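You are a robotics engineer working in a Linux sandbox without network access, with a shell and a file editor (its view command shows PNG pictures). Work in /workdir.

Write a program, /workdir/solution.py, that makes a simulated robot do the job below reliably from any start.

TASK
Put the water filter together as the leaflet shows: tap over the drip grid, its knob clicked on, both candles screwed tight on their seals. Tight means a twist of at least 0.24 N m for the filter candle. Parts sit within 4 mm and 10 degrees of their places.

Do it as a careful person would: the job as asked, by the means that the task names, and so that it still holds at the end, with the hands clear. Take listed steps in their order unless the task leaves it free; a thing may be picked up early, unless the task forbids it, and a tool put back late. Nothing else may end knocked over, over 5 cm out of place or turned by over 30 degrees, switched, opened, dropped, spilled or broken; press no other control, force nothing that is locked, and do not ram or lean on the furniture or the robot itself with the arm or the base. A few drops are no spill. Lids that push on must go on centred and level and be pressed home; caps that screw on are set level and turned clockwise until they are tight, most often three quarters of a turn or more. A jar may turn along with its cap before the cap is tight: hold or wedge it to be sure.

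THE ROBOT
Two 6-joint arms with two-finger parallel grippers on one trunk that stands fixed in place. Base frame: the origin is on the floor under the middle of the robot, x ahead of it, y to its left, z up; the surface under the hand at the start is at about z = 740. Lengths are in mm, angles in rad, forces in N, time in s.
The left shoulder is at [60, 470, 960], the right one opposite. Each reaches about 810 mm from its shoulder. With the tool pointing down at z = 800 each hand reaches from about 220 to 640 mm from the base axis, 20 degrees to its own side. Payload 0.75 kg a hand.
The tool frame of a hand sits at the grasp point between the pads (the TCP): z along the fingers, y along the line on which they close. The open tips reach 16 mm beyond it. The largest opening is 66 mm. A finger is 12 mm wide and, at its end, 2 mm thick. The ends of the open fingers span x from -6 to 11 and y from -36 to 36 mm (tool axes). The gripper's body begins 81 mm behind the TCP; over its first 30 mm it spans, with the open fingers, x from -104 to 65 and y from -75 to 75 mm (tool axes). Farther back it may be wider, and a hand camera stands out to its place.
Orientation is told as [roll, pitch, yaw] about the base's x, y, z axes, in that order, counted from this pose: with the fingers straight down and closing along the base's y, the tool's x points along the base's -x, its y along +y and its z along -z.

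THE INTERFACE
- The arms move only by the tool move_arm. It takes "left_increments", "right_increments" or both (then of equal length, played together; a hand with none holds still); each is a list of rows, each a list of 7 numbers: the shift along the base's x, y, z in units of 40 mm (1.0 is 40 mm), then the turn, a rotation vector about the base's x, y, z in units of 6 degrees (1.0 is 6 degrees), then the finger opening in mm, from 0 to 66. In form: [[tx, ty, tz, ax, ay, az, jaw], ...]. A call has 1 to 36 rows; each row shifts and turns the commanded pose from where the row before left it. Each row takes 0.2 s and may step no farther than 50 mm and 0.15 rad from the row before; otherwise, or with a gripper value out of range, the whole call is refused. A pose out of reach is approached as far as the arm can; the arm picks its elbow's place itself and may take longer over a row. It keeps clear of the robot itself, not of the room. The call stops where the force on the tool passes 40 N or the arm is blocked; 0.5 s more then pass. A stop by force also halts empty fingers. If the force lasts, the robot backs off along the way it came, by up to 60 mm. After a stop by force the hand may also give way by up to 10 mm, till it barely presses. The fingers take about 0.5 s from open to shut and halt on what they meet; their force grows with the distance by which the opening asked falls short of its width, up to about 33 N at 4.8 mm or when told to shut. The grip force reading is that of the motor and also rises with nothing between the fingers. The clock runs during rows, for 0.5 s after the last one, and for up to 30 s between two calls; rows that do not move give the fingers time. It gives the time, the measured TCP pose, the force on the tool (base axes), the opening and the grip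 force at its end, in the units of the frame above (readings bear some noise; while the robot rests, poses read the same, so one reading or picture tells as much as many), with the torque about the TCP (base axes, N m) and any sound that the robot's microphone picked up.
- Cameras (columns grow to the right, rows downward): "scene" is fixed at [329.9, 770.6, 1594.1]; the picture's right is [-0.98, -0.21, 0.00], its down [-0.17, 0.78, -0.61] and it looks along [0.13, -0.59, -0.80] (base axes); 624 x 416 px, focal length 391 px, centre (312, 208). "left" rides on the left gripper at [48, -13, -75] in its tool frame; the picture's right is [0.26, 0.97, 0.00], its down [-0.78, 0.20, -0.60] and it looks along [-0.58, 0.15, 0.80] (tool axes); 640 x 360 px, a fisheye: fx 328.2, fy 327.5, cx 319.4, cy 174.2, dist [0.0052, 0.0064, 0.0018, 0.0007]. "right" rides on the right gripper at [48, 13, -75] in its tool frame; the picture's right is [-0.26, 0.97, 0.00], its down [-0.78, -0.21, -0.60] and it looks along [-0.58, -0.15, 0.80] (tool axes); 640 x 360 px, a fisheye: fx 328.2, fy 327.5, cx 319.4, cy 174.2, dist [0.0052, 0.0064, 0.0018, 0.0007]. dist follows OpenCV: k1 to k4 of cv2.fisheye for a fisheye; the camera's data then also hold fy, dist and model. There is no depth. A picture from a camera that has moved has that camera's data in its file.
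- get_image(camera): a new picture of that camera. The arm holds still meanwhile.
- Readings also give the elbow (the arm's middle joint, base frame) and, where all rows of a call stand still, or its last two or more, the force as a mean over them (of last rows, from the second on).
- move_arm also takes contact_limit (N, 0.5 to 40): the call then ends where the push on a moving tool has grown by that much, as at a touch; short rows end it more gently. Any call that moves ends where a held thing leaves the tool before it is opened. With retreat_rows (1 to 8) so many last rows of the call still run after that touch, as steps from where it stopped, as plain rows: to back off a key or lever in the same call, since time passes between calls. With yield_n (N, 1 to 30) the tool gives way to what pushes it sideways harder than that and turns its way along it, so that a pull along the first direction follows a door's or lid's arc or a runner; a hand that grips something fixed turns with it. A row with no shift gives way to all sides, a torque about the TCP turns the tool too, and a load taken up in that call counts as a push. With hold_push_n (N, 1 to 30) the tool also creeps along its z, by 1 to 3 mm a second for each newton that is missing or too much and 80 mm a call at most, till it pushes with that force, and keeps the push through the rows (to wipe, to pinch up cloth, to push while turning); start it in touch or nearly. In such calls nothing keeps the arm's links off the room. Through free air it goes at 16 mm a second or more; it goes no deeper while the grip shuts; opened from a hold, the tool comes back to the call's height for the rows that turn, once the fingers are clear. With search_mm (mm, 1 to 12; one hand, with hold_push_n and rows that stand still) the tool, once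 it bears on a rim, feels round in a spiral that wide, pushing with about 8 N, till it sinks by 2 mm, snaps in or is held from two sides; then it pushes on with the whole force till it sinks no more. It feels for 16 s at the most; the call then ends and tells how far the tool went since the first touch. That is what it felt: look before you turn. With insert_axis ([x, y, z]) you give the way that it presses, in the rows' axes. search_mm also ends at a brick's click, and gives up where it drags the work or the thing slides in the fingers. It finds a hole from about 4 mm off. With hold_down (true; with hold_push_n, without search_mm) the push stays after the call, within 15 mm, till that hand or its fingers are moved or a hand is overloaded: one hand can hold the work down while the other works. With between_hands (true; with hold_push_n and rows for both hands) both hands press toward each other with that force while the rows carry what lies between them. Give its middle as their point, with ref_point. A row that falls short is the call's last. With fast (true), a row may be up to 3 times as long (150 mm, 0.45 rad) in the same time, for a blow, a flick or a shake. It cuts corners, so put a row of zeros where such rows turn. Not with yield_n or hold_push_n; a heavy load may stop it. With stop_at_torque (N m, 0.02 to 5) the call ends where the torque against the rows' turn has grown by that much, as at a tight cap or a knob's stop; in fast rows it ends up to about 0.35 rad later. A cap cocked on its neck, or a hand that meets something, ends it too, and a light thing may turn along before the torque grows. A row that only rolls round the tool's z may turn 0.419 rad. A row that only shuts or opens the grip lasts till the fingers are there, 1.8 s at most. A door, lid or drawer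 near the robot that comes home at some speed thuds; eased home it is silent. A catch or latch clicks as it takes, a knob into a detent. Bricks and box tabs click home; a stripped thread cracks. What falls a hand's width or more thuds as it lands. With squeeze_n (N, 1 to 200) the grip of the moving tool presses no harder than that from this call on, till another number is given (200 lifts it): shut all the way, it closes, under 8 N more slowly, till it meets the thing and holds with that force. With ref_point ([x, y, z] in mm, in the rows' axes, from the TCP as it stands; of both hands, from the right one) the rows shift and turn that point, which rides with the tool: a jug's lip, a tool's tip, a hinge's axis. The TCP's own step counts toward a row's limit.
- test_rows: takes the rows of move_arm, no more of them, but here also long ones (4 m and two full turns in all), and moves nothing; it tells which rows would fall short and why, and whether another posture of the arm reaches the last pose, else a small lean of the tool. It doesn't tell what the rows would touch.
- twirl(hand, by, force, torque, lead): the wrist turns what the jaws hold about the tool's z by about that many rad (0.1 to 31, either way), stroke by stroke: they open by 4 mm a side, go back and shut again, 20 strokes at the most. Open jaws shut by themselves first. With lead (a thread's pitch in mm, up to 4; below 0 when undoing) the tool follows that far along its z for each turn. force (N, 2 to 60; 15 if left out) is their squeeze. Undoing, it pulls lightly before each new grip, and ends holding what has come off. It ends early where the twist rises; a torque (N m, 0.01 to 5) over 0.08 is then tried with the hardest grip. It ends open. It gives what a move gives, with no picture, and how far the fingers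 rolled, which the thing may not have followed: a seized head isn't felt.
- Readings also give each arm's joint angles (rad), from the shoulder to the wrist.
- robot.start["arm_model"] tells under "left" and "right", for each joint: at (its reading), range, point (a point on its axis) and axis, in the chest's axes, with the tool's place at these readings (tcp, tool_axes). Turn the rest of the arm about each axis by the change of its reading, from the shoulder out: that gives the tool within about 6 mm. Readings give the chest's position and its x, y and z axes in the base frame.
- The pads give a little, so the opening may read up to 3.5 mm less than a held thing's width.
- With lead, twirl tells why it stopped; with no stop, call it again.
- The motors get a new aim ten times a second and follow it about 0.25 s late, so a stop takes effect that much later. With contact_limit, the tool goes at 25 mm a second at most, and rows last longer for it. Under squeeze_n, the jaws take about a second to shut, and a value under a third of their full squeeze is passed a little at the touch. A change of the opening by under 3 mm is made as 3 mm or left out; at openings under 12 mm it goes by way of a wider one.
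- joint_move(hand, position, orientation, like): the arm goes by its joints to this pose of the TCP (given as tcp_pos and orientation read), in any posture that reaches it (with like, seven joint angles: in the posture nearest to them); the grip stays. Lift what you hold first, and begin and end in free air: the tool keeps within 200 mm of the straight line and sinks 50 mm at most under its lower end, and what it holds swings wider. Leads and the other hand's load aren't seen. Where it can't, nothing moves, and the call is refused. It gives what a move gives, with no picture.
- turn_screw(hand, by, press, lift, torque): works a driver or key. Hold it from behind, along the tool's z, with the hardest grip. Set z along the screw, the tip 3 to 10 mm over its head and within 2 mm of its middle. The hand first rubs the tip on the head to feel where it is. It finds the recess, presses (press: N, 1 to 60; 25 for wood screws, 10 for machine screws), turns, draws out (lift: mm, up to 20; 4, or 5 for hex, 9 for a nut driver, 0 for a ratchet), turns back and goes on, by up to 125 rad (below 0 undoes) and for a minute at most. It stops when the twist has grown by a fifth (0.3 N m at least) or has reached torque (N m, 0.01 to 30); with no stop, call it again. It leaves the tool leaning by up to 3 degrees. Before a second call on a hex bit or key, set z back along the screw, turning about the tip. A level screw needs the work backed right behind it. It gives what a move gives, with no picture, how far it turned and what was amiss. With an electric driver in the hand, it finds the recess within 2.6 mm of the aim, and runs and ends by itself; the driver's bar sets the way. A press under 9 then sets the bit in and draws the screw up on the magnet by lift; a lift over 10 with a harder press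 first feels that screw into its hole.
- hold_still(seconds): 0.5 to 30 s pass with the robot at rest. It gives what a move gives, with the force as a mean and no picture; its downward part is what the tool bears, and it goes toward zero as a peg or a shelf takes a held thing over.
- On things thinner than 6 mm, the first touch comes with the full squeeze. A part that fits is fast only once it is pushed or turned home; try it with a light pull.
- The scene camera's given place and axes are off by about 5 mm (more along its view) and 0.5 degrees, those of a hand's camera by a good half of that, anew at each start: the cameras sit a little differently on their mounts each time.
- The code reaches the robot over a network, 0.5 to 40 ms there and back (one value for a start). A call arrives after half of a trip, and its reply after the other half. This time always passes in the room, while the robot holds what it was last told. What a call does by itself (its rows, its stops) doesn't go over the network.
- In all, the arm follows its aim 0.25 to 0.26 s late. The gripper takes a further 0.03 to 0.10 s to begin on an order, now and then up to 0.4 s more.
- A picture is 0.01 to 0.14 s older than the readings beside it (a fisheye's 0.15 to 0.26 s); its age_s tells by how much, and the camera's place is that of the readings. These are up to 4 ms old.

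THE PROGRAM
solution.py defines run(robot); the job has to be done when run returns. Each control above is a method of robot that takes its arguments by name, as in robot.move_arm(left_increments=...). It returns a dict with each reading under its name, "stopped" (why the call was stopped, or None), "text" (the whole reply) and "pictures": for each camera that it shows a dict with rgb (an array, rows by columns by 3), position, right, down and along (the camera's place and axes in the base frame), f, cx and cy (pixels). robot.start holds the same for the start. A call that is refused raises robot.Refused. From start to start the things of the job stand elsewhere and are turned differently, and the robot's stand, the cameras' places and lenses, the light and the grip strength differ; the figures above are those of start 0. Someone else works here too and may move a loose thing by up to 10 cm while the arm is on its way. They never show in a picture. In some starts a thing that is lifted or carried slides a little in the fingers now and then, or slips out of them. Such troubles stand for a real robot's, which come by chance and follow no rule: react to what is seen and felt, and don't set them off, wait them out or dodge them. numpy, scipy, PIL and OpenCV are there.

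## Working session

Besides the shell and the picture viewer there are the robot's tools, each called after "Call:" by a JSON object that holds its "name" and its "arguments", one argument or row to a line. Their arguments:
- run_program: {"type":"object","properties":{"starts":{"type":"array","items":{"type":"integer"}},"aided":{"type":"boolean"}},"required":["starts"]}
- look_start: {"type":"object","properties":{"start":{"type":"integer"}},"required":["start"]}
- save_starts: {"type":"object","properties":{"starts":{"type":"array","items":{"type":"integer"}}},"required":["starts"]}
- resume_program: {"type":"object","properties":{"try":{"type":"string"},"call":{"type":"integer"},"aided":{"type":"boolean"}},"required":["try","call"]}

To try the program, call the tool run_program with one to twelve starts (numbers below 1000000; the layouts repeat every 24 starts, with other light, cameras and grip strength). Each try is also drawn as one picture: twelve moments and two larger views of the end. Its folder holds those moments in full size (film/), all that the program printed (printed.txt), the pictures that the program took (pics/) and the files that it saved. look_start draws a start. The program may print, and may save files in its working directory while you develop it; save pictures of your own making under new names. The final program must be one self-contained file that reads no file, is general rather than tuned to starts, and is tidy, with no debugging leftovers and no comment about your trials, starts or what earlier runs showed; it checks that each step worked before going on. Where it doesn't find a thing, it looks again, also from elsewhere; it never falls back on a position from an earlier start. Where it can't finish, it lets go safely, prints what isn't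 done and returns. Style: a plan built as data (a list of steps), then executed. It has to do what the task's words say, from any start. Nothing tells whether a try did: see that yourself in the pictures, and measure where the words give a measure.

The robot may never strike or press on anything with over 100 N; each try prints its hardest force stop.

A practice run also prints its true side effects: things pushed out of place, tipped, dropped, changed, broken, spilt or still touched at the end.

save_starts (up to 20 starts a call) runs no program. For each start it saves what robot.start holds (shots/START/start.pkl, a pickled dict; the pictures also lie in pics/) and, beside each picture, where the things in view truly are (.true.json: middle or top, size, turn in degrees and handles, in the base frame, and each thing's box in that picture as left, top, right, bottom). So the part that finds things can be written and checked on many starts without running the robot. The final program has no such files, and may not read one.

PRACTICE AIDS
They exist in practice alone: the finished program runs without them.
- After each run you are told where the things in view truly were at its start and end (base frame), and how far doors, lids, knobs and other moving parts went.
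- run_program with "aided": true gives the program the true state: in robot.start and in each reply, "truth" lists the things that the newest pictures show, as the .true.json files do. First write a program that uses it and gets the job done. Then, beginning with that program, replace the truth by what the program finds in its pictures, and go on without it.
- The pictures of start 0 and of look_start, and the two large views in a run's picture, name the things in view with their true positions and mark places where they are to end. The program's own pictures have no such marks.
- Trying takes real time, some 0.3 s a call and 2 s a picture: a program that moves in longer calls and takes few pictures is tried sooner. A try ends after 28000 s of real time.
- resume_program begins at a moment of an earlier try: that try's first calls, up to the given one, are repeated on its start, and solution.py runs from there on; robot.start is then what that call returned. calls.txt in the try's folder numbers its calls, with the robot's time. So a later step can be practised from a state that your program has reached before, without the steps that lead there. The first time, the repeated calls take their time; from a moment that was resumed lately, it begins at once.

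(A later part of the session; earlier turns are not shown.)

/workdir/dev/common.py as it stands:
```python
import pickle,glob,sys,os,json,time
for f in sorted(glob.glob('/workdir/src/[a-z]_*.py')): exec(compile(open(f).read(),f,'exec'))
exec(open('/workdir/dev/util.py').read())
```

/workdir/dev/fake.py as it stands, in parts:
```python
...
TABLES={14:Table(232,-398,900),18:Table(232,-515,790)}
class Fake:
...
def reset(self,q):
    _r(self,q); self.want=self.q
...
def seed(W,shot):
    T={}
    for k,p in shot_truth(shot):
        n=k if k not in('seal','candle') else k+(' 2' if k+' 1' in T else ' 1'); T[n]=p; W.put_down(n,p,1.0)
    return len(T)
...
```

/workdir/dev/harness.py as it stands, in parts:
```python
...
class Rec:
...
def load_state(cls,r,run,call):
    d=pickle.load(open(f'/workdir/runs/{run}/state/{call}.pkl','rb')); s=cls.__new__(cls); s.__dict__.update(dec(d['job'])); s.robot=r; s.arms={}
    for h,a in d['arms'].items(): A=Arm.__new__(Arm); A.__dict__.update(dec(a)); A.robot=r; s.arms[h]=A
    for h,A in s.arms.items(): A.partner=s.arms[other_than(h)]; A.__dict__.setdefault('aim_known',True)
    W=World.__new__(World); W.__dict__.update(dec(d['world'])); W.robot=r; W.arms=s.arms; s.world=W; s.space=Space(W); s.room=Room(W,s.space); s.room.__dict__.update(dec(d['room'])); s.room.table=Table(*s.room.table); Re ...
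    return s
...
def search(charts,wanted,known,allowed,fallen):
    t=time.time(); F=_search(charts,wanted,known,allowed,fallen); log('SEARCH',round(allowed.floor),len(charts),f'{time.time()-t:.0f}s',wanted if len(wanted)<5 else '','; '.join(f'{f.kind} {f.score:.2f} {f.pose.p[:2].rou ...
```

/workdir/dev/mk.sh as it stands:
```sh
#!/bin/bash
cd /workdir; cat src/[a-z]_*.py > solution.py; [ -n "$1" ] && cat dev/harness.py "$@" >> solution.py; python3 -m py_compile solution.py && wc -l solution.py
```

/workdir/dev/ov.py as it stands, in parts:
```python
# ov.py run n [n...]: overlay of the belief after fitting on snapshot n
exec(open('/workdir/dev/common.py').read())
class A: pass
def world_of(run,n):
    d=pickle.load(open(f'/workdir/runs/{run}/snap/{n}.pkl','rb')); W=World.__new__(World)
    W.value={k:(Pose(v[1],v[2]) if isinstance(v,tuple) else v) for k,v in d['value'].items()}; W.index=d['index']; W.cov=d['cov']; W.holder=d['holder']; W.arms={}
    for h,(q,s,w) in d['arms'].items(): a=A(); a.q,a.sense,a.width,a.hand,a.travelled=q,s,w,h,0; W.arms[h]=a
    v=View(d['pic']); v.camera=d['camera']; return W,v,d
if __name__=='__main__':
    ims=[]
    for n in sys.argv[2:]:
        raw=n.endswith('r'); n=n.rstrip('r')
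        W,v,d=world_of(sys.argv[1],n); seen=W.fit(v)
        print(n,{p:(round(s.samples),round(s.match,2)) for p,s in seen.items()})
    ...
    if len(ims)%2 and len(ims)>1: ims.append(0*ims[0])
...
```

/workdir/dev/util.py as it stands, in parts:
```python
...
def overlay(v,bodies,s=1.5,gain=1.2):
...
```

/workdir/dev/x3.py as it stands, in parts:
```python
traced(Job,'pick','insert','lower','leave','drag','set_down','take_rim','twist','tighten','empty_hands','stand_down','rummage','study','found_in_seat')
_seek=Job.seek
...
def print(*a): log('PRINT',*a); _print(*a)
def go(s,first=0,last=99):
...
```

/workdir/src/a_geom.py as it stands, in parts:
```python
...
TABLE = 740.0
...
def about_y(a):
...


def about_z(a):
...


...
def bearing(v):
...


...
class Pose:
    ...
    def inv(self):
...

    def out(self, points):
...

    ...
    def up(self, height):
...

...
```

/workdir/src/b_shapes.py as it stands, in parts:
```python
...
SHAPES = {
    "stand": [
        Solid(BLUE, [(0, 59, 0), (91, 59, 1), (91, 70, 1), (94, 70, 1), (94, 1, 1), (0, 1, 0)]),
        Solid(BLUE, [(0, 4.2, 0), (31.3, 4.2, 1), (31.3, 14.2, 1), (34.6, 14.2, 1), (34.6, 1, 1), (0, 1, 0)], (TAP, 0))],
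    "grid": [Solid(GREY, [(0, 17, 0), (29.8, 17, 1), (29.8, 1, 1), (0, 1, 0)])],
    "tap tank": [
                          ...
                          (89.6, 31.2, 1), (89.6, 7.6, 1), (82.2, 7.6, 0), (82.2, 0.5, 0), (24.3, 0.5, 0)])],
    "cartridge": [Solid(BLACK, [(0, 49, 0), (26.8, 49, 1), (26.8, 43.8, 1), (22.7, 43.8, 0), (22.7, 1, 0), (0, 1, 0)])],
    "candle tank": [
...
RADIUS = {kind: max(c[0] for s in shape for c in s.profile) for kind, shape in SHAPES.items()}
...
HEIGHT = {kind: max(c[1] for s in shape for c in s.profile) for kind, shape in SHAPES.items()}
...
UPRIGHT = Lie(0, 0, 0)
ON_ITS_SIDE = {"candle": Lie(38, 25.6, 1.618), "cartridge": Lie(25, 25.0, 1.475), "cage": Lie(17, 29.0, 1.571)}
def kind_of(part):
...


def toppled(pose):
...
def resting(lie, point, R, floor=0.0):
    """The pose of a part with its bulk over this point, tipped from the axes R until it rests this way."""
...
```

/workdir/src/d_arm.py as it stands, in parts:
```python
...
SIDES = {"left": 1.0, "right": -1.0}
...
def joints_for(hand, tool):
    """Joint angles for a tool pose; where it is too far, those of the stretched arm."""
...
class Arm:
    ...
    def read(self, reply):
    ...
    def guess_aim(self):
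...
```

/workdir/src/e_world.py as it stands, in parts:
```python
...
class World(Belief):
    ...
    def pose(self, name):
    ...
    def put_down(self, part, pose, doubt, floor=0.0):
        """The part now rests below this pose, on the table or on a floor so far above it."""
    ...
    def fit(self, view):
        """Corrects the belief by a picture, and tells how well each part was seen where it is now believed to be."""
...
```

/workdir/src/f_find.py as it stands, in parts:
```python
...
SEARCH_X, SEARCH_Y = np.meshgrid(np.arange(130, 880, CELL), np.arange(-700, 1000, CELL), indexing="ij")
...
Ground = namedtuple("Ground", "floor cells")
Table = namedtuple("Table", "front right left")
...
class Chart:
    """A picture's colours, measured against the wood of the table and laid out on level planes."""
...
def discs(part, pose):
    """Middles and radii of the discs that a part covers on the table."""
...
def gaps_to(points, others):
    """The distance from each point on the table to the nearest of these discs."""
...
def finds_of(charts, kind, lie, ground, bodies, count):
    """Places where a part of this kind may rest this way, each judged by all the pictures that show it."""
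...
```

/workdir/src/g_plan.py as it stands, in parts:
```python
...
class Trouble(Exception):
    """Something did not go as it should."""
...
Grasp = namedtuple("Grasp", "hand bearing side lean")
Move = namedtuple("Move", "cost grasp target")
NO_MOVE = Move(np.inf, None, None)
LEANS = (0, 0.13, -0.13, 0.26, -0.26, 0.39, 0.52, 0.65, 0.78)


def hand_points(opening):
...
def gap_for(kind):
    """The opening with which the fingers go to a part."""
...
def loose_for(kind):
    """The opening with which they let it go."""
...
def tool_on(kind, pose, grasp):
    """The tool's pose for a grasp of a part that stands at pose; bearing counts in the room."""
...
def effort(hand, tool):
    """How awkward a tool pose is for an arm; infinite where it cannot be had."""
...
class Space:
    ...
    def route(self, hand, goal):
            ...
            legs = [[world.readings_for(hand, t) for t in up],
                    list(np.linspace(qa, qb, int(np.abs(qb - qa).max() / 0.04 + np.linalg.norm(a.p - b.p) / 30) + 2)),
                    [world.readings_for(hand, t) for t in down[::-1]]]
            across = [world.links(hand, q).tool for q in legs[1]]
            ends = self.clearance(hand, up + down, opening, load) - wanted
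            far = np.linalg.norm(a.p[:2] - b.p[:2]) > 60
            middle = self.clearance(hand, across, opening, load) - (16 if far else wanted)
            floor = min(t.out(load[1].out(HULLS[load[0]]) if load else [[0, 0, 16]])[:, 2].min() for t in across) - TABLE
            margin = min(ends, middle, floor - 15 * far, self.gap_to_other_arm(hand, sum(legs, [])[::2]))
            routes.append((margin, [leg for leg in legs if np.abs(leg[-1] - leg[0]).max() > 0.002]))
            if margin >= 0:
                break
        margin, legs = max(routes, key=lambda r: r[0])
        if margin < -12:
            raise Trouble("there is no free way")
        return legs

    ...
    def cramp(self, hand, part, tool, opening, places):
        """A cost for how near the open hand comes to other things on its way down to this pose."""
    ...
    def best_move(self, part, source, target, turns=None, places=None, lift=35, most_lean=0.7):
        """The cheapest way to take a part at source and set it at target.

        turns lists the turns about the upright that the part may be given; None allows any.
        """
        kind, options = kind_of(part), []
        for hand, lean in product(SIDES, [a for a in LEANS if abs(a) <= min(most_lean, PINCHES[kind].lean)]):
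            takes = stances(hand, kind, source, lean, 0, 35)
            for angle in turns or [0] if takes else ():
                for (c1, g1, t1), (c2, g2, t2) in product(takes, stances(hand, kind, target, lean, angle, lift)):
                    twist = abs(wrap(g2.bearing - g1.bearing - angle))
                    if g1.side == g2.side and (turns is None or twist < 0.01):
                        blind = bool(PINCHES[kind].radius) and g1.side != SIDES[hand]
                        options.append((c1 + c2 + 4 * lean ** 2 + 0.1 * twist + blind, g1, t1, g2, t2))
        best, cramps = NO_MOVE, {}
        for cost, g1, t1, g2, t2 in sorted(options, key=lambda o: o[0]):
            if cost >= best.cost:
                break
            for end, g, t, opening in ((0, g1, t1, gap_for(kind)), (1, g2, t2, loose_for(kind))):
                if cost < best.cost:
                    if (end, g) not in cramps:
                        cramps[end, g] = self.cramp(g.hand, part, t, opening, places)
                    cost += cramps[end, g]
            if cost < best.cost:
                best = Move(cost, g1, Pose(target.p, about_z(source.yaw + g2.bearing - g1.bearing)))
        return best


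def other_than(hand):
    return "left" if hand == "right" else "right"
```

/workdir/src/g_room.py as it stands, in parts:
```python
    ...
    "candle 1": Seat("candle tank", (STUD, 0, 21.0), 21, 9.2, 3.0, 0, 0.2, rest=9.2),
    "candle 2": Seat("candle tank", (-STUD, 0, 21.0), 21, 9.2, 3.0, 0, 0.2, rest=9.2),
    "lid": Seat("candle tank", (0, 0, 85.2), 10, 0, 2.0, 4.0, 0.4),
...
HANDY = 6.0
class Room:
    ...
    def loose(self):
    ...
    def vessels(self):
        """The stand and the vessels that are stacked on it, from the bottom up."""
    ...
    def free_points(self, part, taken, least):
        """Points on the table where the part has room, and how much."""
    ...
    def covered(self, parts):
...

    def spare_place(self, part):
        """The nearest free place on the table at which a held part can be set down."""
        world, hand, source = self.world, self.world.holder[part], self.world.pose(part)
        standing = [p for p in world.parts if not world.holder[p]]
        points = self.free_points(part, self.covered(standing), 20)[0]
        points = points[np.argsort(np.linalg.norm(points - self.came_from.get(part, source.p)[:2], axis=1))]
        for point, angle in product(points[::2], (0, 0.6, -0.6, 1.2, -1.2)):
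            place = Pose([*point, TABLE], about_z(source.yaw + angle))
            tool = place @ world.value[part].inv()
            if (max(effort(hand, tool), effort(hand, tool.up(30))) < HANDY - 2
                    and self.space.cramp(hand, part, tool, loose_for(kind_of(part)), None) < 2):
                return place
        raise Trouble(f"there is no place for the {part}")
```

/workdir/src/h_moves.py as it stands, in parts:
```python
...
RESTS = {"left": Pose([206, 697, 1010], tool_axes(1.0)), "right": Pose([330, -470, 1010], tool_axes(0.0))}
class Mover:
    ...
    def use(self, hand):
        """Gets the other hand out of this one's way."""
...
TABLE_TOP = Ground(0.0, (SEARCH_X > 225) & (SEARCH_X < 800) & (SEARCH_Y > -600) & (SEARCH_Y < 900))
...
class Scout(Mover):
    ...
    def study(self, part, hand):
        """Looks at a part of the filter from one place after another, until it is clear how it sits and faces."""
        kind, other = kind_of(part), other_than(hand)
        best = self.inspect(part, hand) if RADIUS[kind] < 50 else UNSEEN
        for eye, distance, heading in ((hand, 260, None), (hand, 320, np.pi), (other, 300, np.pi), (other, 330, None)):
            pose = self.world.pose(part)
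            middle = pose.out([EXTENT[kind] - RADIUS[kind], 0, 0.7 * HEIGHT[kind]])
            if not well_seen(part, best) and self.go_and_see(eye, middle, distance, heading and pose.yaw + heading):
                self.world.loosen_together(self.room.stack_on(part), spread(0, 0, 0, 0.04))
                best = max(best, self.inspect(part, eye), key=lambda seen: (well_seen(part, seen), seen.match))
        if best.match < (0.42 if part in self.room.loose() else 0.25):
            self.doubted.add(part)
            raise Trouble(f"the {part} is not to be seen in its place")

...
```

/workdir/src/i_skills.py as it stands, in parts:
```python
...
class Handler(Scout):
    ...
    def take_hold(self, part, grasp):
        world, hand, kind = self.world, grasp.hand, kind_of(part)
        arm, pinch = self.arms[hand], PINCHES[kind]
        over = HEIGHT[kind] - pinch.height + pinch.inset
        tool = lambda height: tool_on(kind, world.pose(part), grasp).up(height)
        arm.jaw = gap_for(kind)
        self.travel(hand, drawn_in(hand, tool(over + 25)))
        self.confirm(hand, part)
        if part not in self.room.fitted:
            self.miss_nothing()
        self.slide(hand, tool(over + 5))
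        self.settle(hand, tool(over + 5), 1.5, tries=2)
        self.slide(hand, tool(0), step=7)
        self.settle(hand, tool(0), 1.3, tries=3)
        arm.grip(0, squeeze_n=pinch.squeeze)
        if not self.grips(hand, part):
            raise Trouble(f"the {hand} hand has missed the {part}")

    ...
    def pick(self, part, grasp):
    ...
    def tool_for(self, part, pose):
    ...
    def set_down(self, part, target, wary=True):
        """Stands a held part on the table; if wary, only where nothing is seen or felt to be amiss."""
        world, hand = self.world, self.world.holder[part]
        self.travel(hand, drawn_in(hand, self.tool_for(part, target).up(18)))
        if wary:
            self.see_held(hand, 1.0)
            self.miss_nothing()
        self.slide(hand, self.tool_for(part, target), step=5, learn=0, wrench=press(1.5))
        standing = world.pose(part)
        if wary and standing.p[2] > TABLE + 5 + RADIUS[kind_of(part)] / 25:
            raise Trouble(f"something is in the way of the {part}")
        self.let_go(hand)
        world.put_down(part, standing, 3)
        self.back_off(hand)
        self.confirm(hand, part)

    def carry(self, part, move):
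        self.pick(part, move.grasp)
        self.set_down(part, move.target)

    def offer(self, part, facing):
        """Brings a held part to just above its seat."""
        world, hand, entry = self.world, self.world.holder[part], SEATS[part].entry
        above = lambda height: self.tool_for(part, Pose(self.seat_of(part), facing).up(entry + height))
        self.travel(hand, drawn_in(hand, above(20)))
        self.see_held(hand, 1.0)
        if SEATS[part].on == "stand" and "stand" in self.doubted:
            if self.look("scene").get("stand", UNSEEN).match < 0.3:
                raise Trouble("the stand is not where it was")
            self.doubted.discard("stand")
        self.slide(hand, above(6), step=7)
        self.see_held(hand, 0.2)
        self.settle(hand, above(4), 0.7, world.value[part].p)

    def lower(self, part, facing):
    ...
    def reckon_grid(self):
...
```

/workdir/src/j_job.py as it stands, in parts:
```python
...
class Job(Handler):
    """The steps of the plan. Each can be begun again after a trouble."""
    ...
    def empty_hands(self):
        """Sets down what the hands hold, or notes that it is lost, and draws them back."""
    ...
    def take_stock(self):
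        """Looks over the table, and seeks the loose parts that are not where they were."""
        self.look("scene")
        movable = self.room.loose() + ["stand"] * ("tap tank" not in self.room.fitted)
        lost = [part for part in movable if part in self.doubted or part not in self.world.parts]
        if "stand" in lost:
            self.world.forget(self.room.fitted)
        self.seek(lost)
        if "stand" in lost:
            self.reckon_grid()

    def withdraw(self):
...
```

```bash
cd /workdir; cat > dev/ly.py <<'EOF'
src=open('/workdir/dev/ov.py').read().split("if __name__")[0]; exec(src)
run=sys.argv[1]; kind=sys.argv[2]; charts=[]
for n in sys.argv[3:]:
    W,v,d=world_of(run,n); W.fit(v); charts.append(Chart(v))
known=[(kind_of(p),W.pose(p)) for p in W.parts]; bodies=[(SHAPES[k],p) for k,p in known]
taken=[disc for k,p in known for disc in discs(k,p)]
g=Ground(0.,TABLE_TOP.cells&(gaps_to(np.dstack([SEARCH_X,SEARCH_Y]),taken)>RADIUS[kind]-12))
for lie in (UPRIGHT,ON_ITS_SIDE[kind]):
    t=time.time()
    for f in finds_of(charts,kind,lie,g,bodies,1 if lie.tilt else 5): print('%.2f'%f.score,f.pose.out([0,0,HEIGHT[kind]/2]).round(1),'tilt %.2f head %.0f'%(f.pose.tilt,np.degrees(bearing(f.pose.R[:,2]))))
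    print('t',time.time()-t)
F=search(charts,[kind],known,TABLE_TOP,True); print([(round(f.score,2),f.pose.p.round(),f.pose.tilt) for f in F])
ims=[cv2.resize(overlay(c.view,[(SHAPES[f.kind],f.pose) for f in F],s=1.5,gain=1.4),(960,540)) for c in charts[:2]]
cv2.imwrite('/tmp/ov.png',np.vstack(ims))
EOF
OMP_NUM_THREADS=1 python3 dev/ly.py 032_start312 candle 133 134
```

```text
0.10 [ 522.  -291.4  775.3] tilt 0.00 head 136
0.08 [ 525.6 -231.8  775.5] tilt 0.00 head 140
0.11 [ 540.7 -277.5  775.3] tilt 0.00 head 176
0.08 [779.3 -12.  775.5] tilt 0.00 head -140
0.03 [790.8 326.3 775.6] tilt 0.00 head -150
0.07 [ 271.  -187.2  775.3] tilt 0.00 head 152
0.04 [ 756.  -132.5  775.6] tilt 0.00 head 36
t 0.3259763717651367
0.61 [ 542.6 -290.9  762.3] tilt 1.63 head 131
0.20 [ 548.6 -316.6  765.7] tilt 1.62 head 16
t 1.0116801261901855
[(np.float64(0.61), array([ 566., -318.,  764.]), 1.6301955619047637)]
```

View /tmp/ov.png

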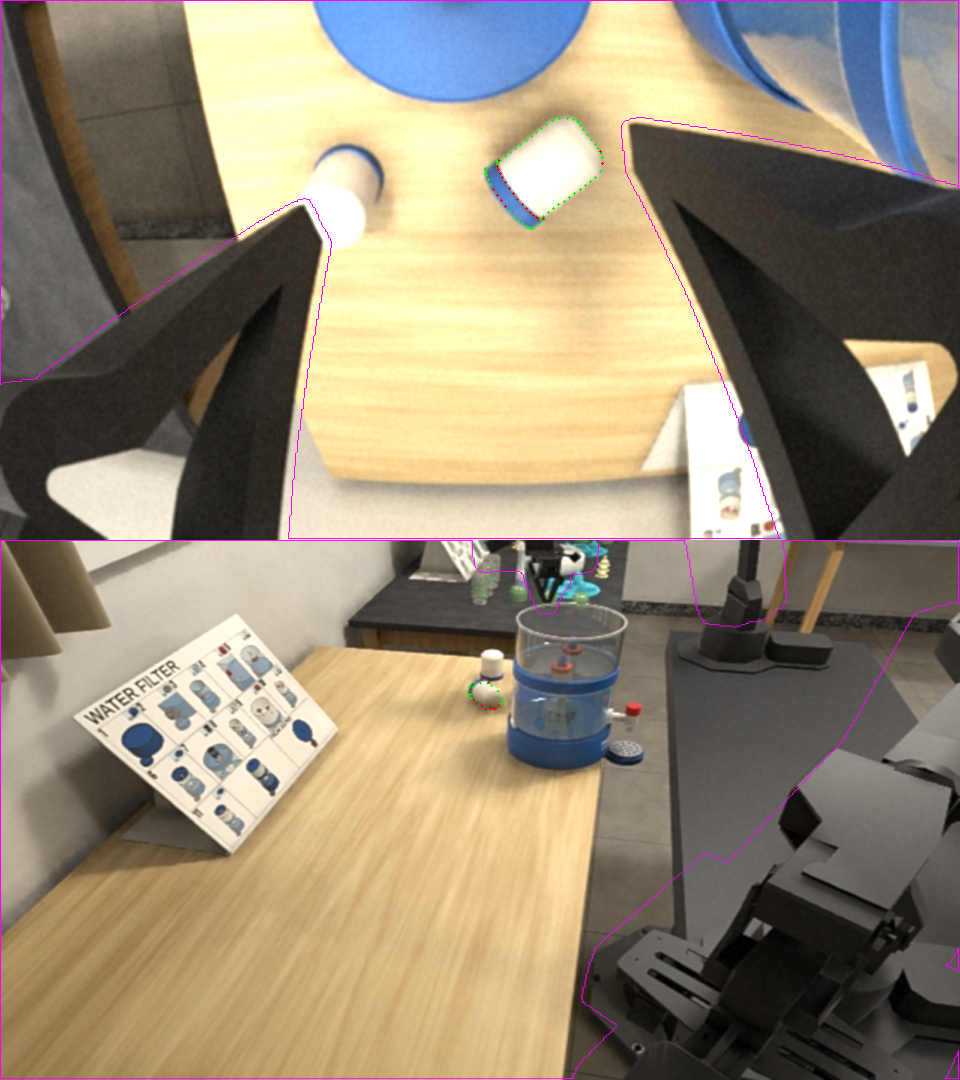

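```bash
cd /workdir; python3 - <<'EOF'
def sub(f,a,b,n=1):
    s=open(f).read(); assert s.count(a)==n,(f,a,s.count(a)); open(f,'w').write(s.replace(a,b))
sub('src/g_plan.py','floor - 15 * far,','floor - (15 if far else 8),')
sub('src/g_plan.py','''        return best


def other_than''','''        return best

    def grasp_of_toppled(self, part, pose, slants):
        """The cheapest way to take a toppled part by its head, the fingers slanting so far towards its foot."""
        kind, options = kind_of(part), [NO_MOVE]
        for hand, slant, way in product(SIDES, slants, (1, -1)):
            grasp = Grasp(hand, bearing(-pose.R[:, 2]) - way * np.pi / 2, 1, way * slant)
            tool = tool_on(kind, pose, grasp)
            cost = max(effort(hand, tool), effort(hand, tool.up(35))) + abs(slant - slants[0])
            if cost < HANDY:
                options.append(Move(cost + self.cramp(hand, None, tool, gap_for(kind), None), grasp, pose))
        return min(options, key=lambda move: move.cost).grasp


def other_than''')
sub('src/g_plan.py','''LEANS = (0, 0.13, -0.13, 0.26, -0.26, 0.39, 0.52, 0.65, 0.78)
''','''LEANS = (0, 0.13, -0.13, 0.26, -0.26, 0.39, 0.52, 0.65, 0.78)
RIGHTING_SLANTS, TURNING_SLANTS = (0.8, 0.6), (0, 0.3, -0.3, -0.55)
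''')
s=open('src/g_room.py').read(); i=s.index('    def spare_place')
s=s[:i]+'''    def spare_place(self, part):
        """The nearest free place on the table at which a held part can be set down.

        A part that is held crosswise is laid on its side, turned so that it can be righted from there.
        """
        world, hand, source = self.world, self.world.holder[part], self.world.pose(part)
        lie = ON_ITS_SIDE[kind_of(part)] if world.value[part].R[2, 2] > -0.4 else UPRIGHT
        standing = [p for p in world.parts if not world.holder[p]]
        points = self.free_points(part, self.covered(standing), 20 + lie.bulk / 2)[0]
        points = points[np.argsort(np.linalg.norm(points - self.came_from.get(part, source.p)[:2], axis=1))]
        for point, angle in product(points[::2], sorted(np.linspace(-3, 3, 11), key=abs)):
            place = resting(lie, point, about_z(angle) @ source.R)
            tool = self.world.tool_for(part, place)
            if (max(effort(hand, tool), effort(hand, tool.up(30))) < HANDY - 2
                    and self.space.cramp(hand, part, tool, loose_for(kind_of(part)), None) < 2
                    and (lie == UPRIGHT or self.space.grasp_of_toppled(part, place, RIGHTING_SLANTS[:1]))):
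                return place
        raise Trouble(f"there is no place for the {part}")
'''
s=s.replace("tool = self.world.tool_for(part, place)","tool = place @ world.value[part].inv()")
open('src/g_room.py','w').write(s)
sub('src/i_skills.py',"over = HEIGHT[kind] - pinch.height + pinch.inset","over = pinch.inset + (RADIUS[kind] if toppled(world.pose(part)) else HEIGHT[kind] - pinch.height)")
sub('src/i_skills.py',"standing.p[2] > TABLE + 5 +","standing.p[2] > target.p[2] + 5 +")
sub('src/i_skills.py','''        self.set_down(part, move.target)

''','''        self.set_down(part, move.target)

    def right(self, part):
        """Stands a part up if it has toppled; where its foot points the wrong way for that, it is first turned round."""
        for _ in range(3):
            pose = self.world.pose(part)
            if toppled(pose):
                grasp = (self.space.grasp_of_toppled(part, pose, RIGHTING_SLANTS)
                         or self.space.grasp_of_toppled(part, pose, TURNING_SLANTS))
                if not grasp:
                    raise Trouble(f"the {part} lies where it cannot be taken")
                self.use(grasp.hand)
                self.pick(part, grasp)
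                self.set_down(part, self.room.spare_place(part))

''')
sub('src/j_job.py','''        if "stand" in lost:
            self.reckon_grid()
''','''        if "stand" in lost:
            self.reckon_grid()
        for part in self.room.loose():
            self.right(part)
''')
sub('src/h_moves.py','''        if best.match < (0.42 if part in self.room.loose() else 0.25):
''','''        built_over = part in self.room.vessels()[:-1]
        if not built_over and best.match < (0.42 if part in self.room.loose() else 0.25):
''')
EOF
dev/mk.sh; cat dev/t4.py; grep -n "STATE\|#42[0-9] " runs/032_start312/dev.txt | cut -c1-150 | tail -22; sed -n 415,432p runs/032_start312/calls.txt | cut -c1-200
```

```text
2282 solution.py
exec(open('/workdir/dev/fake.py').read())
_route=Space.route
def route(self,hand,goal):
    legs=_route(self,hand,goal); W=self.world; p=W.held_by(hand); A=W.arms[hand]
    qs=sum(legs,[])
    if qs:
        c=self.clearance(hand,[W.links(hand,q).tool for q in qs],max(A.width,A.jaw),p and (kind_of(p),W.value[p]))
        e=min(self.clearance(hand,[t],max(A.width,A.jaw),p and (kind_of(p),W.value[p])) for t in (W.pose(hand),goal))
        if c<min(e-2,10): print('  tight',hand,p,W.pose(hand).p.round(),goal.p.round(),round(c),round(e))
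    return legs
Space.route=route
for shot in map(int,sys.argv[1:]):
    r=Fake(shot); s=Job(r); r.job=s; W=s.world; seed(W,shot); s.room.table=TABLES.get(shot%24,Table(285,-548,750)); t=time.time()
    for h in ('right','left'): s.arms[h].reset(joints_for(h,RESTS[h]))
    out=[]
    for st in PLAN[1:]:
        e=s.carry_out(st); out.append(f'{r.n}'+(f'/{r.short}' if r.short else ''))
        if e: print('GIVE UP',st.text); break
    print('==',shot,' '.join(out),round(time.time()-t),flush=True)
174: 724 #167 === STATE 167 before step 3
208: 794 #190 === STATE 190 before step 4
215: 812 #195 === STATE 195 before step 5
257: 914 #232 === STATE 232 before step 6
271: 964 #246 === STATE 246 before step 7
306:1039 #270 === STATE 270 before step 8
342:1122 #296 === STATE 296 before step 9
373:1193 #317 === STATE 317 before step 10
408:1277 #341 === STATE 341 before step 11
443:1358 #366 === STATE 366 before step 12
478:1449 #391 === STATE 391 before step 13
508:1532 #420    TEXT move_arm stopped in row 7 (right hand): the held thing left the tool; the commanded pose is now the measured one
509:1532 #420   mv r 38 [ 380  -85 1064] err [ 206.  -251.2 -139.7] [-655  159  206   72 -391 -661] F [-7 -2 -3] w 0.0  stopped in row 7 (right hand):
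510:1532 #420 PRINT Trouble in 'set a candle on the first stud': the right hand was stopped in row 7 (right hand): the held thing left the tool; the c
511:1532 #420 EMPTY_HANDS
512:1539 #424   mv r 9 [ 586 -336  994] err [ -0.9  -0.2 -11.5] [  0  11  17  -1 -10   1] F [18  4  5] w 10.0  
513:1543 #426   mv r 13 [ 333 -470 1011] err [-1.7 -0.  -4.6] [-3  2 14  5 -9 -7] F [2 2 4] w 10.0  
514:1546 #428   look132 s [-0.  0.  0.] [ 0. -0. -0.] candle tank:99/0.52/a8 m0.0 e-2.9,0.5,0.7; stand:92/0.57/a12 m0.0 e-2.5,-1.0,0.5 y-0.3; dish:62/
515:1546 #428 SEEK ['candle 1']
516:1546 #428    TRUE filter candle [562.0, -437.0, 776.0] 70.0 0 [740.0, 812.0]
517:1546 #428    TRUE filter candle [544.0, -291.0, 766.0] 40.0 92 [727.0, 805.0]
518:1549 #429   mv r 10 [ 448 -338 1000] err [-0.2 -0.6  1.1] [ 0 -1 -2 -2  5  3] F [-3 -1 -2] w 66.0  
415 949.6 s move_arm
416 951.0 s move_arm
417 952.5 s move_arm
418 954.5 s move_arm
419 954.5 s get_image
420 957.9 s move_arm
421 959.6 s move_arm
422 961.4 s move_arm
423 963.3 s move_arm
424 966.2 s move_arm
425 967.0 s joint_move
426 970.8 s move_arm
427 971.5 s joint_move
428 971.6 s get_image
429 975.5 s move_arm
430 975.6 s get_image
431 976.0 s get_image
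432 980.8 s move_arm
```

```bash
cd /workdir; cat dev/fake.py; cat > dev/t5.py <<'EOF'
exec(open('/workdir/dev/t4.py').read().split('for shot in')[0])
rng=np.random.default_rng(int(sys.argv[1])); res=[]
for shot in map(int,sys.argv[3:]):
  for k in range(int(sys.argv[2])):
    r=Fake(shot); s=Job(r); r.job=s; W=s.world; seed(W,shot); s.room.table=TABLES.get(shot%24,Table(285,-548,750)); t=time.time()
    for h in ('right','left'): s.arms[h].reset(joints_for(h,RESTS[h]))
    part=['candle 1','candle 2','cartridge','cage'][k%4]; p0=W.pose(part).p
    cov=s.room.covered([p for p in W.parts if p!=part])
    for _ in range(100):
        pt=p0[:2]+rng.normal(size=2)*35; h=rng.uniform(-np.pi,np.pi)
        if gaps_to(pt,cov)>46: break
    W.put_down(part,resting(ON_ITS_SIDE[kind_of(part)],pt,about_z(h)@about_y(1.5)@about_z(rng.uniform(0,6))),1); n=[0]; pk=s.pick; gs=[]
    def pick(p,g): gs.append((g.hand[0],g.lean)); pk(p,g)
    s.pick=pick
    try: s.right(part); e='ok' if not toppled(W.pose(part)) else 'still lying'
    except Trouble as x: e=str(x)
    print(shot,part,pt.round(),round(np.degrees(h)),gs,W.pose(part).p.round(),e,r.short,'%.0fs'%(time.time()-t),flush=True)
EOF
OMP_NUM_THREADS=1 timeout 500 python3 dev/t5.py 0 8 0 3 7 12
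```

```text
# kinematic stand-in for the robot: perfect tracking, no pictures
exec(open('/workdir/dev/common.py').read())
np.set_printoptions(suppress=True,linewidth=220,precision=2)
TABLES={14:Table(232,-398,900),18:Table(232,-515,790)}
class Fake:
    class Refused(Exception): pass
    def __init__(s,shot):
        s.start=pickle.load(open(f'/workdir/shots/{shot}/start.pkl','rb')); s.q={h:np.delete(s.start[h+'_joint angles'],2) for h in SIDES}
        s.aim={h:chain(h,s.q[h]-sag(s.q[h])).tool for h in SIDES}; s.w={h:66. for h in SIDES}; s.n=0; s.job=None; s.short=0
    def reply(s):
        s.n+=1; o={'stopped':None,'text':''}
        for h in SIDES:
            T=chain(h,s.q[h]).tool
            o.update({h+'_width':s.w[h],h+'_wrist_force':[0,0,0],h+'_wrist_torque':[0,0,0],h+'_tcp_pos':T.p,h+'_orientation':Rotation.from_matrix(T.R@DOWN).as_euler('xyz'),h+'_joint angles':np.insert(s.q[h],2,0)})
        return o
    def joint_move(s,hand,position,orientation,like):
        s.aim[hand]=Pose(position,Rotation.from_euler('xyz',orientation).as_matrix()@DOWN); q=joints_for(hand,s.aim[hand]); s.q[hand]=q+sag(q); return s.reply()
    def move_arm(s,**k):
        for h in SIDES:
            for r in k.get(h+'_increments',[]):
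                s.aim[h]=s.aim[h].moved(np.array(r[:3])*40,np.radians(np.array(r[3:6])*6)); s.w[h]=r[6]
                if np.linalg.norm(chain(h,joints_for(h,s.aim[h])).tool.p-s.aim[h].p)>1: s.short+=1
            if h+'_increments' in k:
                s.q[h]=s.job.arms[h].want.copy() if hasattr(s.job.arms[h],'want') else s.q[h]
                if s.w[h]==0:
                    W=s.job.world; t=W.pose(h).out([2.5,0,10])
                    p=min(W.parts,key=lambda p:abs(np.hypot(*W.pose(p).into(t)[:2])-PINCHES[kind_of(p)].radius)+abs(W.pose(p).into(t)[2]-PINCHES[kind_of(p)].height)); s.w[h]=PINCHES[kind_of(p)].width
        return s.reply()
_f=Arm.follow
def follow(self,path,*a):
    self.want=path[-1]; return _f(self,path,*a)
Arm.follow=follow
_r=Arm.reset
def reset(self,q):
    _r(self,q); self.want=self.q
Arm.reset=reset
Scout.look=lambda s,camera,view=None:{p:Sighting(100,0.7,30) for p in s.world.parts}
def seed(W,shot):
    T={}
    for k,p in shot_truth(shot):
        n=k if k not in('seal','candle') else k+(' 2' if k+' 1' in T else ' 1'); T[n]=p; W.put_down(n,p,1.0)
    return len(T)
World.take=lambda s,c:None
World.fit=lambda s,v:{}
def _roll(self,angle):
    self.want=self.q+np.r_[0,0,0,0,0,angle]; _roll0(self,angle)
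    J=self.robot.job; c=[p for p in J.room.fitted if kind_of(p)=='candle']
    if c and J.misfit(c[-1])[1]<0.05 and self.jaw==0: self.torque=np.array([0,0,0.5])
_roll0=Arm.roll; Arm.roll=_roll
_pd=Handler.push_down
def _push(self,hand,force):
    _pd(self,hand,force)
    if force>=17: self.arms[hand].heard='snap'
Handler.push_down=_push
0 candle 1 [ 491. -104.] -165 [('r', 0.6)] [524. -99. 740.] ok 0 1s
0 candle 2 [ 564. -325.] 38 [('r', 0), ('r', -0.6)] [ 569. -399.  740.] ok 0 1s
0 cartridge [561. 482.] 114 [('l', -0.8)] [568. 455. 740.] ok 0 1s
0 cage [375. 296.] 83 [('l', -0.6)] [375. 277. 740.] ok 0 1s
0 candle 1 [ 468. -110.] -72 [('r', -0.6)] [464. -69. 740.] ok 0 1s
0 candle 2 [ 579. -290.] 61 [('r', 0), ('r', -0.6)] [ 599. -369.  740.] ok 0 1s
0 cartridge [618. 529.] 179 [('l', 0), ('l', 0.6)] [658. 545. 740.] ok 0 1s
0 cage [440. 312.] 68 [('l', 0.6)] [435. 292. 740.] ok 0 1s
3 candle 1 [471. -69.] 9 [('r', 0.3), ('r', 0.6)] [434. -24. 740.] ok 0 1s
3 candle 2 [ 603. -349.] 156 [('r', 0.6)] [ 643. -369.  740.] ok 0 1s
3 cartridge [534. 579.] 34 [('l', 0), ('l', -0.6)] [523. 545. 740.] ok 0 1s
3 cage [474. 262.] -98 [('l', -0.8)] [480. 277. 740.] ok 0 1s
3 candle 1 [540. -42.] 103 [('l', -0.6)] [524. -84. 740.] ok 0 1s
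3 candle 2 [ 626. -321.] -59 [('r', 0), ('r', -0.6)] [ 584. -264.  740.] ok 0 1s
3 cartridge [593. 550.] -97 [('l', 0), ('l', 0.6)] [613. 590. 740.] ok 0 1s
3 cage [450. 232.] -147 [('l', -0.6)] [465. 247. 740.] ok 0 1s
7 candle 1 [496. -83.] -108 [('r', 0.6)] [509. -39. 740.] ok 0 1s
7 candle 2 [ 664. -388.] 46 [('r', 0.3), ('r', -0.6)] [ 629. -459.  740.] ok 0 1s
7 cartridge [665. 553.] 178 [('l', 0.3), ('l', 0.6)] [688. 560. 740.] ok 0 1s
7 cage [520. 241.] -1 [('l', 0.3), ('l', 0.6)] [510. 232. 740.] ok 0 1s
7 candle 1 [462. -87.] 84 [('r', 0), ('r', -0.6)] [ 494. -144.  740.] ok 0 1s
7 candle 2 [ 697. -326.] 165 [] [ 734. -336.  767.] the candle 2 lies where it cannot be taken 0 0s
7 cartridge [681. 495.] 116 [('l', 0.8)] [688. 485. 740.] ok 0 1s
7 cage [481. 201.] -21 [('l', 0), ('l', -0.6)] [480. 217. 740.] ok 0 1s
12 candle 1 [446. -70.] 41 [('r', 0.3), ('l', 0.6)] [ 464. -114.  740.] ok 0 1s
12 candle 2 [ 588. -275.] -156 [('r', 0), ('r', 0.6)] [ 614. -279.  740.] ok 0 1s
12 cartridge [648. 513.] -25 [('l', 0.3), ('l', 0.8)] [643. 500. 740.] ok 0 2s
12 cage [478. 292.] -135 [('l', -0.6)] [495. 307. 740.] ok 0 1s
12 candle 1 [ 480. -112.] 111 [('l', 0.6)] [ 494. -114.  740.] ok 0 1s
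12 candle 2 [ 590. -286.] 115 [('r', 0), ('r', 0.6)] [ 644. -339.  740.] ok 0 1s
12 cartridge [659. 532.] 19 [('l', 0.3), ('l', 0.6)] [643. 515. 740.] ok 0 1s
12 cage [496. 332.] 116 [('l', -0.6)] [495. 322. 740.] ok 0 1s
```

```bash
cd /workdir; cat > dev/r.py <<'EOF'
def run(robot):
    s=load_state(Job,Rec(robot),'032_start312',391); Rec.n=420
    for a in s.arms.values(): a.read(robot.start); a.guess_aim()
    s.arms['right'].jaw=0.; s.doubted.add('candle 1')
    s.empty_hands(); s.withdraw()
    go(s,13,15)
EOF
sed -i "s/traced(Job,'pick',/traced(Job,'see_held','pick',/" dev/x3.py; dev/mk.sh dev/x3.py dev/r.py
```

```text
2402 solution.py
```

Call:
{"name": "resume_program", "arguments": {
  "try": "032_start312",
  "call": 420,
  "aided": true
}}

```text
start 312: the program ran to its end; ended at 1165 s after 119 calls; force stops 0; side effects: none; picture: runs/033_start312/film.png
truly, at the start (base frame, mm): filter stand middle [607.0, 81.0, 776.0], turned -98.0 degrees; drip grid middle [382.0, 85.0, 749.0], turned 97.0 degrees; tap tank middle [663.0, 362.0, 799.0], turned -92.0 degrees; stone cage middle [456.0, 304.0, 774.0], turned 100.0 degrees; middle dish middle [418.0, 458.0, 756.0], turned 85.0 degrees; carbon cartridge middle [586.0, 526.0, 765.0], turned 101.0 degrees; candle tank middle [664.0, -152.0, 788.0], turned -81.0 degrees; filter lid middle [425.0, -275.0, 762.0], turned 86.0 degrees; rubber seal middle [338.0, 12.0, 744.0], turned 75.0 degrees; rubber seal middle [358.0, -71.0, 744.0], turned 77.0 degrees; tap knob middle [365.0, 183.0, 749.0], turned 120.0 degrees; filter candle middle [487.0, -99.0, 776.0], turned 85.0 degrees; filter candle middle [583.0, -338.0, 776.0], turned 81.0 degrees
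truly, at the end (base frame, mm): filter stand middle [345.0, -126.0, 776.0], turned -97.0 degrees; drip grid middle [251.0, -114.0, 755.0], turned 108.0 degrees; tap tank middle [352.0, -128.0, 861.0], turned -96.0 degrees; stone cage middle [377.0, -131.0, 848.0], turned 101.0 degrees; middle dish middle [377.0, -132.0, 928.0], turned -64.0 degrees; carbon cartridge middle [376.0, -132.0, 909.0], turned 101.0 degrees; candle tank middle [376.0, -133.0, 983.0], turned -99.0 degrees; filter lid middle [413.0, -357.0, 762.0], turned 86.0 degrees; rubber seal middle [382.0, -91.0, 951.0], turned 106.0 degrees; rubber seal middle [370.0, -174.0, 951.0], turned 132.0 degrees; tap knob middle [251.0, -117.0, 859.0], turned 162.0 degrees; filter candle middle [562.0, -437.0, 776.0], turned 70.0 degrees; filter candle middle [383.0, -91.0, 992.0], turned 38.0 degrees
```

```bash
cd /workdir; grep -v "roll " runs/033_start312/dev.txt | cut -c1-230 | sed 's/\(stand\|dish\|tap tank\|candle tank\):[^;]*;//g' | head -75
```

```text
Sun Dec 27 23:56:44 2026 cpus 2
 732 #420 EMPTY_HANDS
 737 #424   mv r 9 [ 586 -336  995] err [-0.2 -0.1 -3.8] [0 5 3 0 0 1] F [8 3 2] w 10.0  
 740 #426   mv r 13 [ 333 -469 1010] err [-0.9  0.7 -1.1] [ 3 -5  9  0 -8  1] F [-2  0  0] w 10.0  
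 741 #427 STEP 13 set a candle on the first stud clock 971.5
 743 #428   look124 s [-0.  0.  0.] [ 0. -0. -0.]     cage:21/0.56 m0.
 743 #428 SEEK ['candle 1']
 743 #428    TRUE filter candle [562.0, -437.0, 776.0] 70.0 0 [740.0, 812.0]
 743 #428    TRUE filter candle [544.0, -291.0, 766.0] 40.0 92 [727.0, 805.0]
 746 #429   mv r 10 [ 443 -339 1000] err [ 0.8 -0.   0.9] [-1  2 -6  0  4  2] F [3 1 1] w 66.0  
 749 #430   look125 right [-0.4 -0.1 -0.4] [-2.  2.  2.]   tap tank:37/0.23 m0.1 e-2.3,-0.4,0.4 y0.2
 751 #431   look126 s [-0.  0.  0.] [ 0. -0. -0.]     cage:21/0.61 m0
 753 #431 SEARCH 0 2 2s ['candle'] candle 0.61 [ 566. -318.] -0.85 tilt 1.63
 753 #431 PICK candle 1 Grasp(hand='right', bearing=-2.432091949300872, side=1, lean=0)
 757 #432   mv r 21 [ 533 -275  833] err [-0.2  0.2  0.9] [ 1 -1 -1  0  3 -2] F [-11  -3  -2] w 66.0  
 760 #433   look127 right [-0.6  0.8 -0.7] [-0.  3. -1.] candle 1:134/0.64 m1.1 e-2.4,-1.1,0.5 t92.2/92
 762 #434   look128 s [-0.  0.  0.] [ 0. -0.  0.]     cage:21/0.56 m0
 763 #435   mv r 4 [ 531 -278  813] err [ 0.  -0.6  0.5] [-2 -1  1  3  1 -5] F [-11  -4  -2] w 66.0  
 765 #436   mv r 7 [ 531 -278  775] err [-0.8  0.9  1.7] [ 1 -4  1  4  4 -4] F [-10  -4  -1] w 66.0  
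 765 #437   mv r 1 [ 531 -278  775] err [0.4 0.7 1.2] [ 2 -2  0 -2 -1  2] F [6 1 0] w 66.0  
 768 #439   mv r 4 [ 532 -277  800] err [-0.3 -0.1 -2.5] [ 0  4  1 -1 -4 -1] F [ 8  3 -4] w 49.0  
 768 #439 SEE_HELD right 1.0
 770 #440   look129 right [-0.   0.4  0.4] [ 0.  0. -1.] candle 1*:171/0.56 m1.4 e-2.1,-1.0,0.6 t93.2/92
 770 #440 SET_DOWN candle 1 [ 606 -327  767]
 773 #441   mv r 9 [ 557 -313  794] err [1.7 0.6 1.3] [ 2  0 -5 -5 -1 -1] F [-7 -2 -3] w 49.0  
 773 #441 SEE_HELD right 1.0
 775 #442   look130 right [-0.3  0.3 -0.4] [0. 1. 0.] candle 1*:172/0.68 m0.4 e-1.6,-0.1,-0.7 t94.7/92
 777 #443   look131 s [-0.  0.  0.] [ 0. -0.  0.]     cage:21/0.60 m0
 779 #444   mv r 4 [ 557 -313  778] err [ 0.5 -0.8 -1.5] [-3  3 -1  3 -3 -4] F [-12  -3   3] w 49.0 push 
 782 #446   mv r 6 [ 557 -314  822] err [-0.9  0.6 -5.2] [ 0 10  1  5 -5 -3] F [11  3 -2] w 58.0  
 784 #447   look132 right [-0.4  0.1 -0.1] [-0.  2.  0.] candle 1:144/0.62 m1.4 e-2.8,-0.4,0.7 t92.3/91
 784 #447 PICK candle 1 Grasp(hand='right', bearing=-1.8100874138404068, side=1, lean=0.6)
 787 #448   mv r 12 [ 547 -311  833] err [-1.7  0.2 -3.6] [  0   6  -1  15   1 -11] F [ 2  1 -2] w 66.0  
 789 #449   look133 right [-0.4  0.2 -0.6] [0. 2. 1.] candle 1:106/0.75 m1.8 e-4.5,-0.4,0.7 t92.1/91
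 791 #450   look134 s [-0.  0.  0.] [ 0. -0.  0.]     cage:21/0.55 m0
 792 #451   mv r 4 [ 545 -311  812] err [-2.7  0.1 -2.1] [  1   0   5  13   0 -10] F [-2  0  0] w 66.0  
 793 #452   mv r 1 [ 545 -311  813] err [ 0.3 -1.2  0.1] [ -1  -1   3 -12  -1  16] F [ 1  0 -2] w 66.0  
 795 #453   mv r 7 [ 545 -311  774] err [-0.3  1.1 -0.8] [  1   2  -3  15   0 -16] F [ 4  4 -4] w 66.0  
 798 #455   mv r 4 [ 545 -310  796] err [-0.4  0.6  1.4] [ 0 -5  5 -3 -6  4] F [-1 -1 -3] w 49.0  
 798 #455 SEE_HELD right 1.0
 800 #456   look135 right [-0.5 -0.1 -0.2] [-1.  1.  0.] candle 1*:142/0.51 m1.9 e-4.4,-0.7,0.6 t91.2/91
 800 #456 SET_DOWN candle 1 [ 615 -302  740]
 812 #458   mv r 40 [ 618 -313  818] err [ 1.3 -1.1  3.6] [  0  -7  -5 -11   0   7] F [ 8 -1 -2] w 49.0  
 812 #458 SEE_HELD right 1.0
 814 #459   look136 right [ 0.1 -0.5 -0.1] [-1.  0. -1.] candle 1*:140/0.68 m0.3 e-0.8,-2.7,3.1 t0.1/1;  cage:18/0.18 m0.1 e-2.2,-0.5,-0.0
 817 #460   look137 s [-0.  0.  0.] [-0. -0. -0.]     cage:21/0.55 m0
 819 #461   mv r 5 [ 618 -312  801] err [ 1.1 -0.7  3. ] [-2 -3 -3  2  2 -1] F [-18  -1   8] w 49.0 push 
 822 #463   mv r 6 [ 618 -313  849] err [-1.5 -1.1 -3.7] [ 0 -2 11 -9 -7  7] F [-8  1  0] w 58.0  
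 824 #464   look138 right [-0.5 -0.7 -2.5] [-2.  6.  1.]  candle 1:122/0.74 m1.8 e-1.4,-1.7,0.1; cage:35/0.23 m0.1 e-2.2,-0.3,-0.0; tap tank:3/0.03 m0.1 e-2.5,-0.4,0.4 y0.3
 824 #464 INSERT candle 1
 824 #464 PICK candle 1 Grasp(hand='right', bearing=5.235987755982989, side=1, lean=0.13)
 829 #465   mv r 22 [ 618 -301  856] err [-0.6 -1.5 -1.7] [  1   4  -3 -10   7   5] F [-15  -4  -4] w 66.0  
 831 #466   look139 right [-0.2 -0.2 -1.6] [-1.  3. -0.] candle 1:91/0.67 m1.7 e-2.5,-0.3,0.2
 832 #467   look140 s [-0.  0.  0.] [ 0. -0.  0.]     cage:21/0.54 m0
 834 #468   mv r 4 [ 617 -301  834] err [0.  0.2 0.4] [-1  0 -1  3  2  3] F [6 2 0] w 66.0  
 835 #469   mv r 5 [ 617 -302  808] err [-0.  -1.5  1.2] [-1 -6  7 -5 -4  0] F [-14  -4  -1] w 66.0  
 836 #470   mv r 1 [ 617 -301  809] err [-0.6  0.9 -0.7] [1 1 0 2 1 0] F [-14  -4  -2] w 66.0  
 839 #472   mv r 4 [ 617 -301  831] err [-0.5  0.8 -4.1] [ 0  8 -1  5 -3 -6] F [20  6 -3] w 49.0  
 839 #472 SEE_HELD right 1.0
 842 #473   look141 right [ 0. -0.  0.] [0. 0. 0.] candle 1*:148/0.70 m0.5 e-2.6,-1.0,1.4
 851 #475   mv r 38 [ 380  -85 1065] err [-0.4  1.8  1.8] [ 1  0 -6  4 -1  3] F [ 0  1 -2] w 48.8  
 851 #475 SEE_HELD right 1.0
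 854 #476   look142 right [ 0.3 -0.6  0.2] [-1. -0. -1.] candle 1*:133/0.76 m0.4 e-3.4,-0.3,1.7 t0.6/1;   seal 2:21/0.63 m0.4 e-3.2,0.6,0.6
 856 #477   mv r 4 [ 380  -84 1050] err [1.6 0.2 0. ] [-1  2 -3 -3 -3 -1] F [10 11  6] w 48.8  
 856 #477 SEE_HELD right 0.2
 859 #478   look143 right [-0.1 -0.2  0.7] [ 1. -1. -0.] candle 1*:142/0.74 m0.0 e-3.5,-0.4,1.7 t0.4/1;   seal 2:28/0.58 m0.1 e-3.3,0.6,0.6
 861 #479   mv r 1 [ 381  -84 1047] err [-0.5  0.4 -1.4] [ 0  0  5  4 -4 -1] F [ 0  2 -3] w 48.8  
 862 #480   mv r 1 [ 381  -84 1048] err [-0.2 -0.8  0.7] [-1  0 -2  0  5 -1] F [-6 -7 -8] w 48.8  
 864 #481   mv r 1 [ 381  -84 1048] err [ 0.2 -0.4  0.8] [-1 -1 -1  0  2 -1] F [7 8 3] w 48.8  
 864 #481 offered [ 0.5 25.8]
 864 #481 LOWER candle 1 [[-0.1 -1.   0. ]
 [ 1.  -0.1  0. ]
 [ 0.   0.   1. ]]
 868 #482   mv r 5 [ 381  -84 1031] err [ 0.1 -0.7  1. ] [ 0 -4  4 -2 -3  3] F [12 13  5] w 48.8 push 
 868 #482 lowered [ 0.7 10.2]
```

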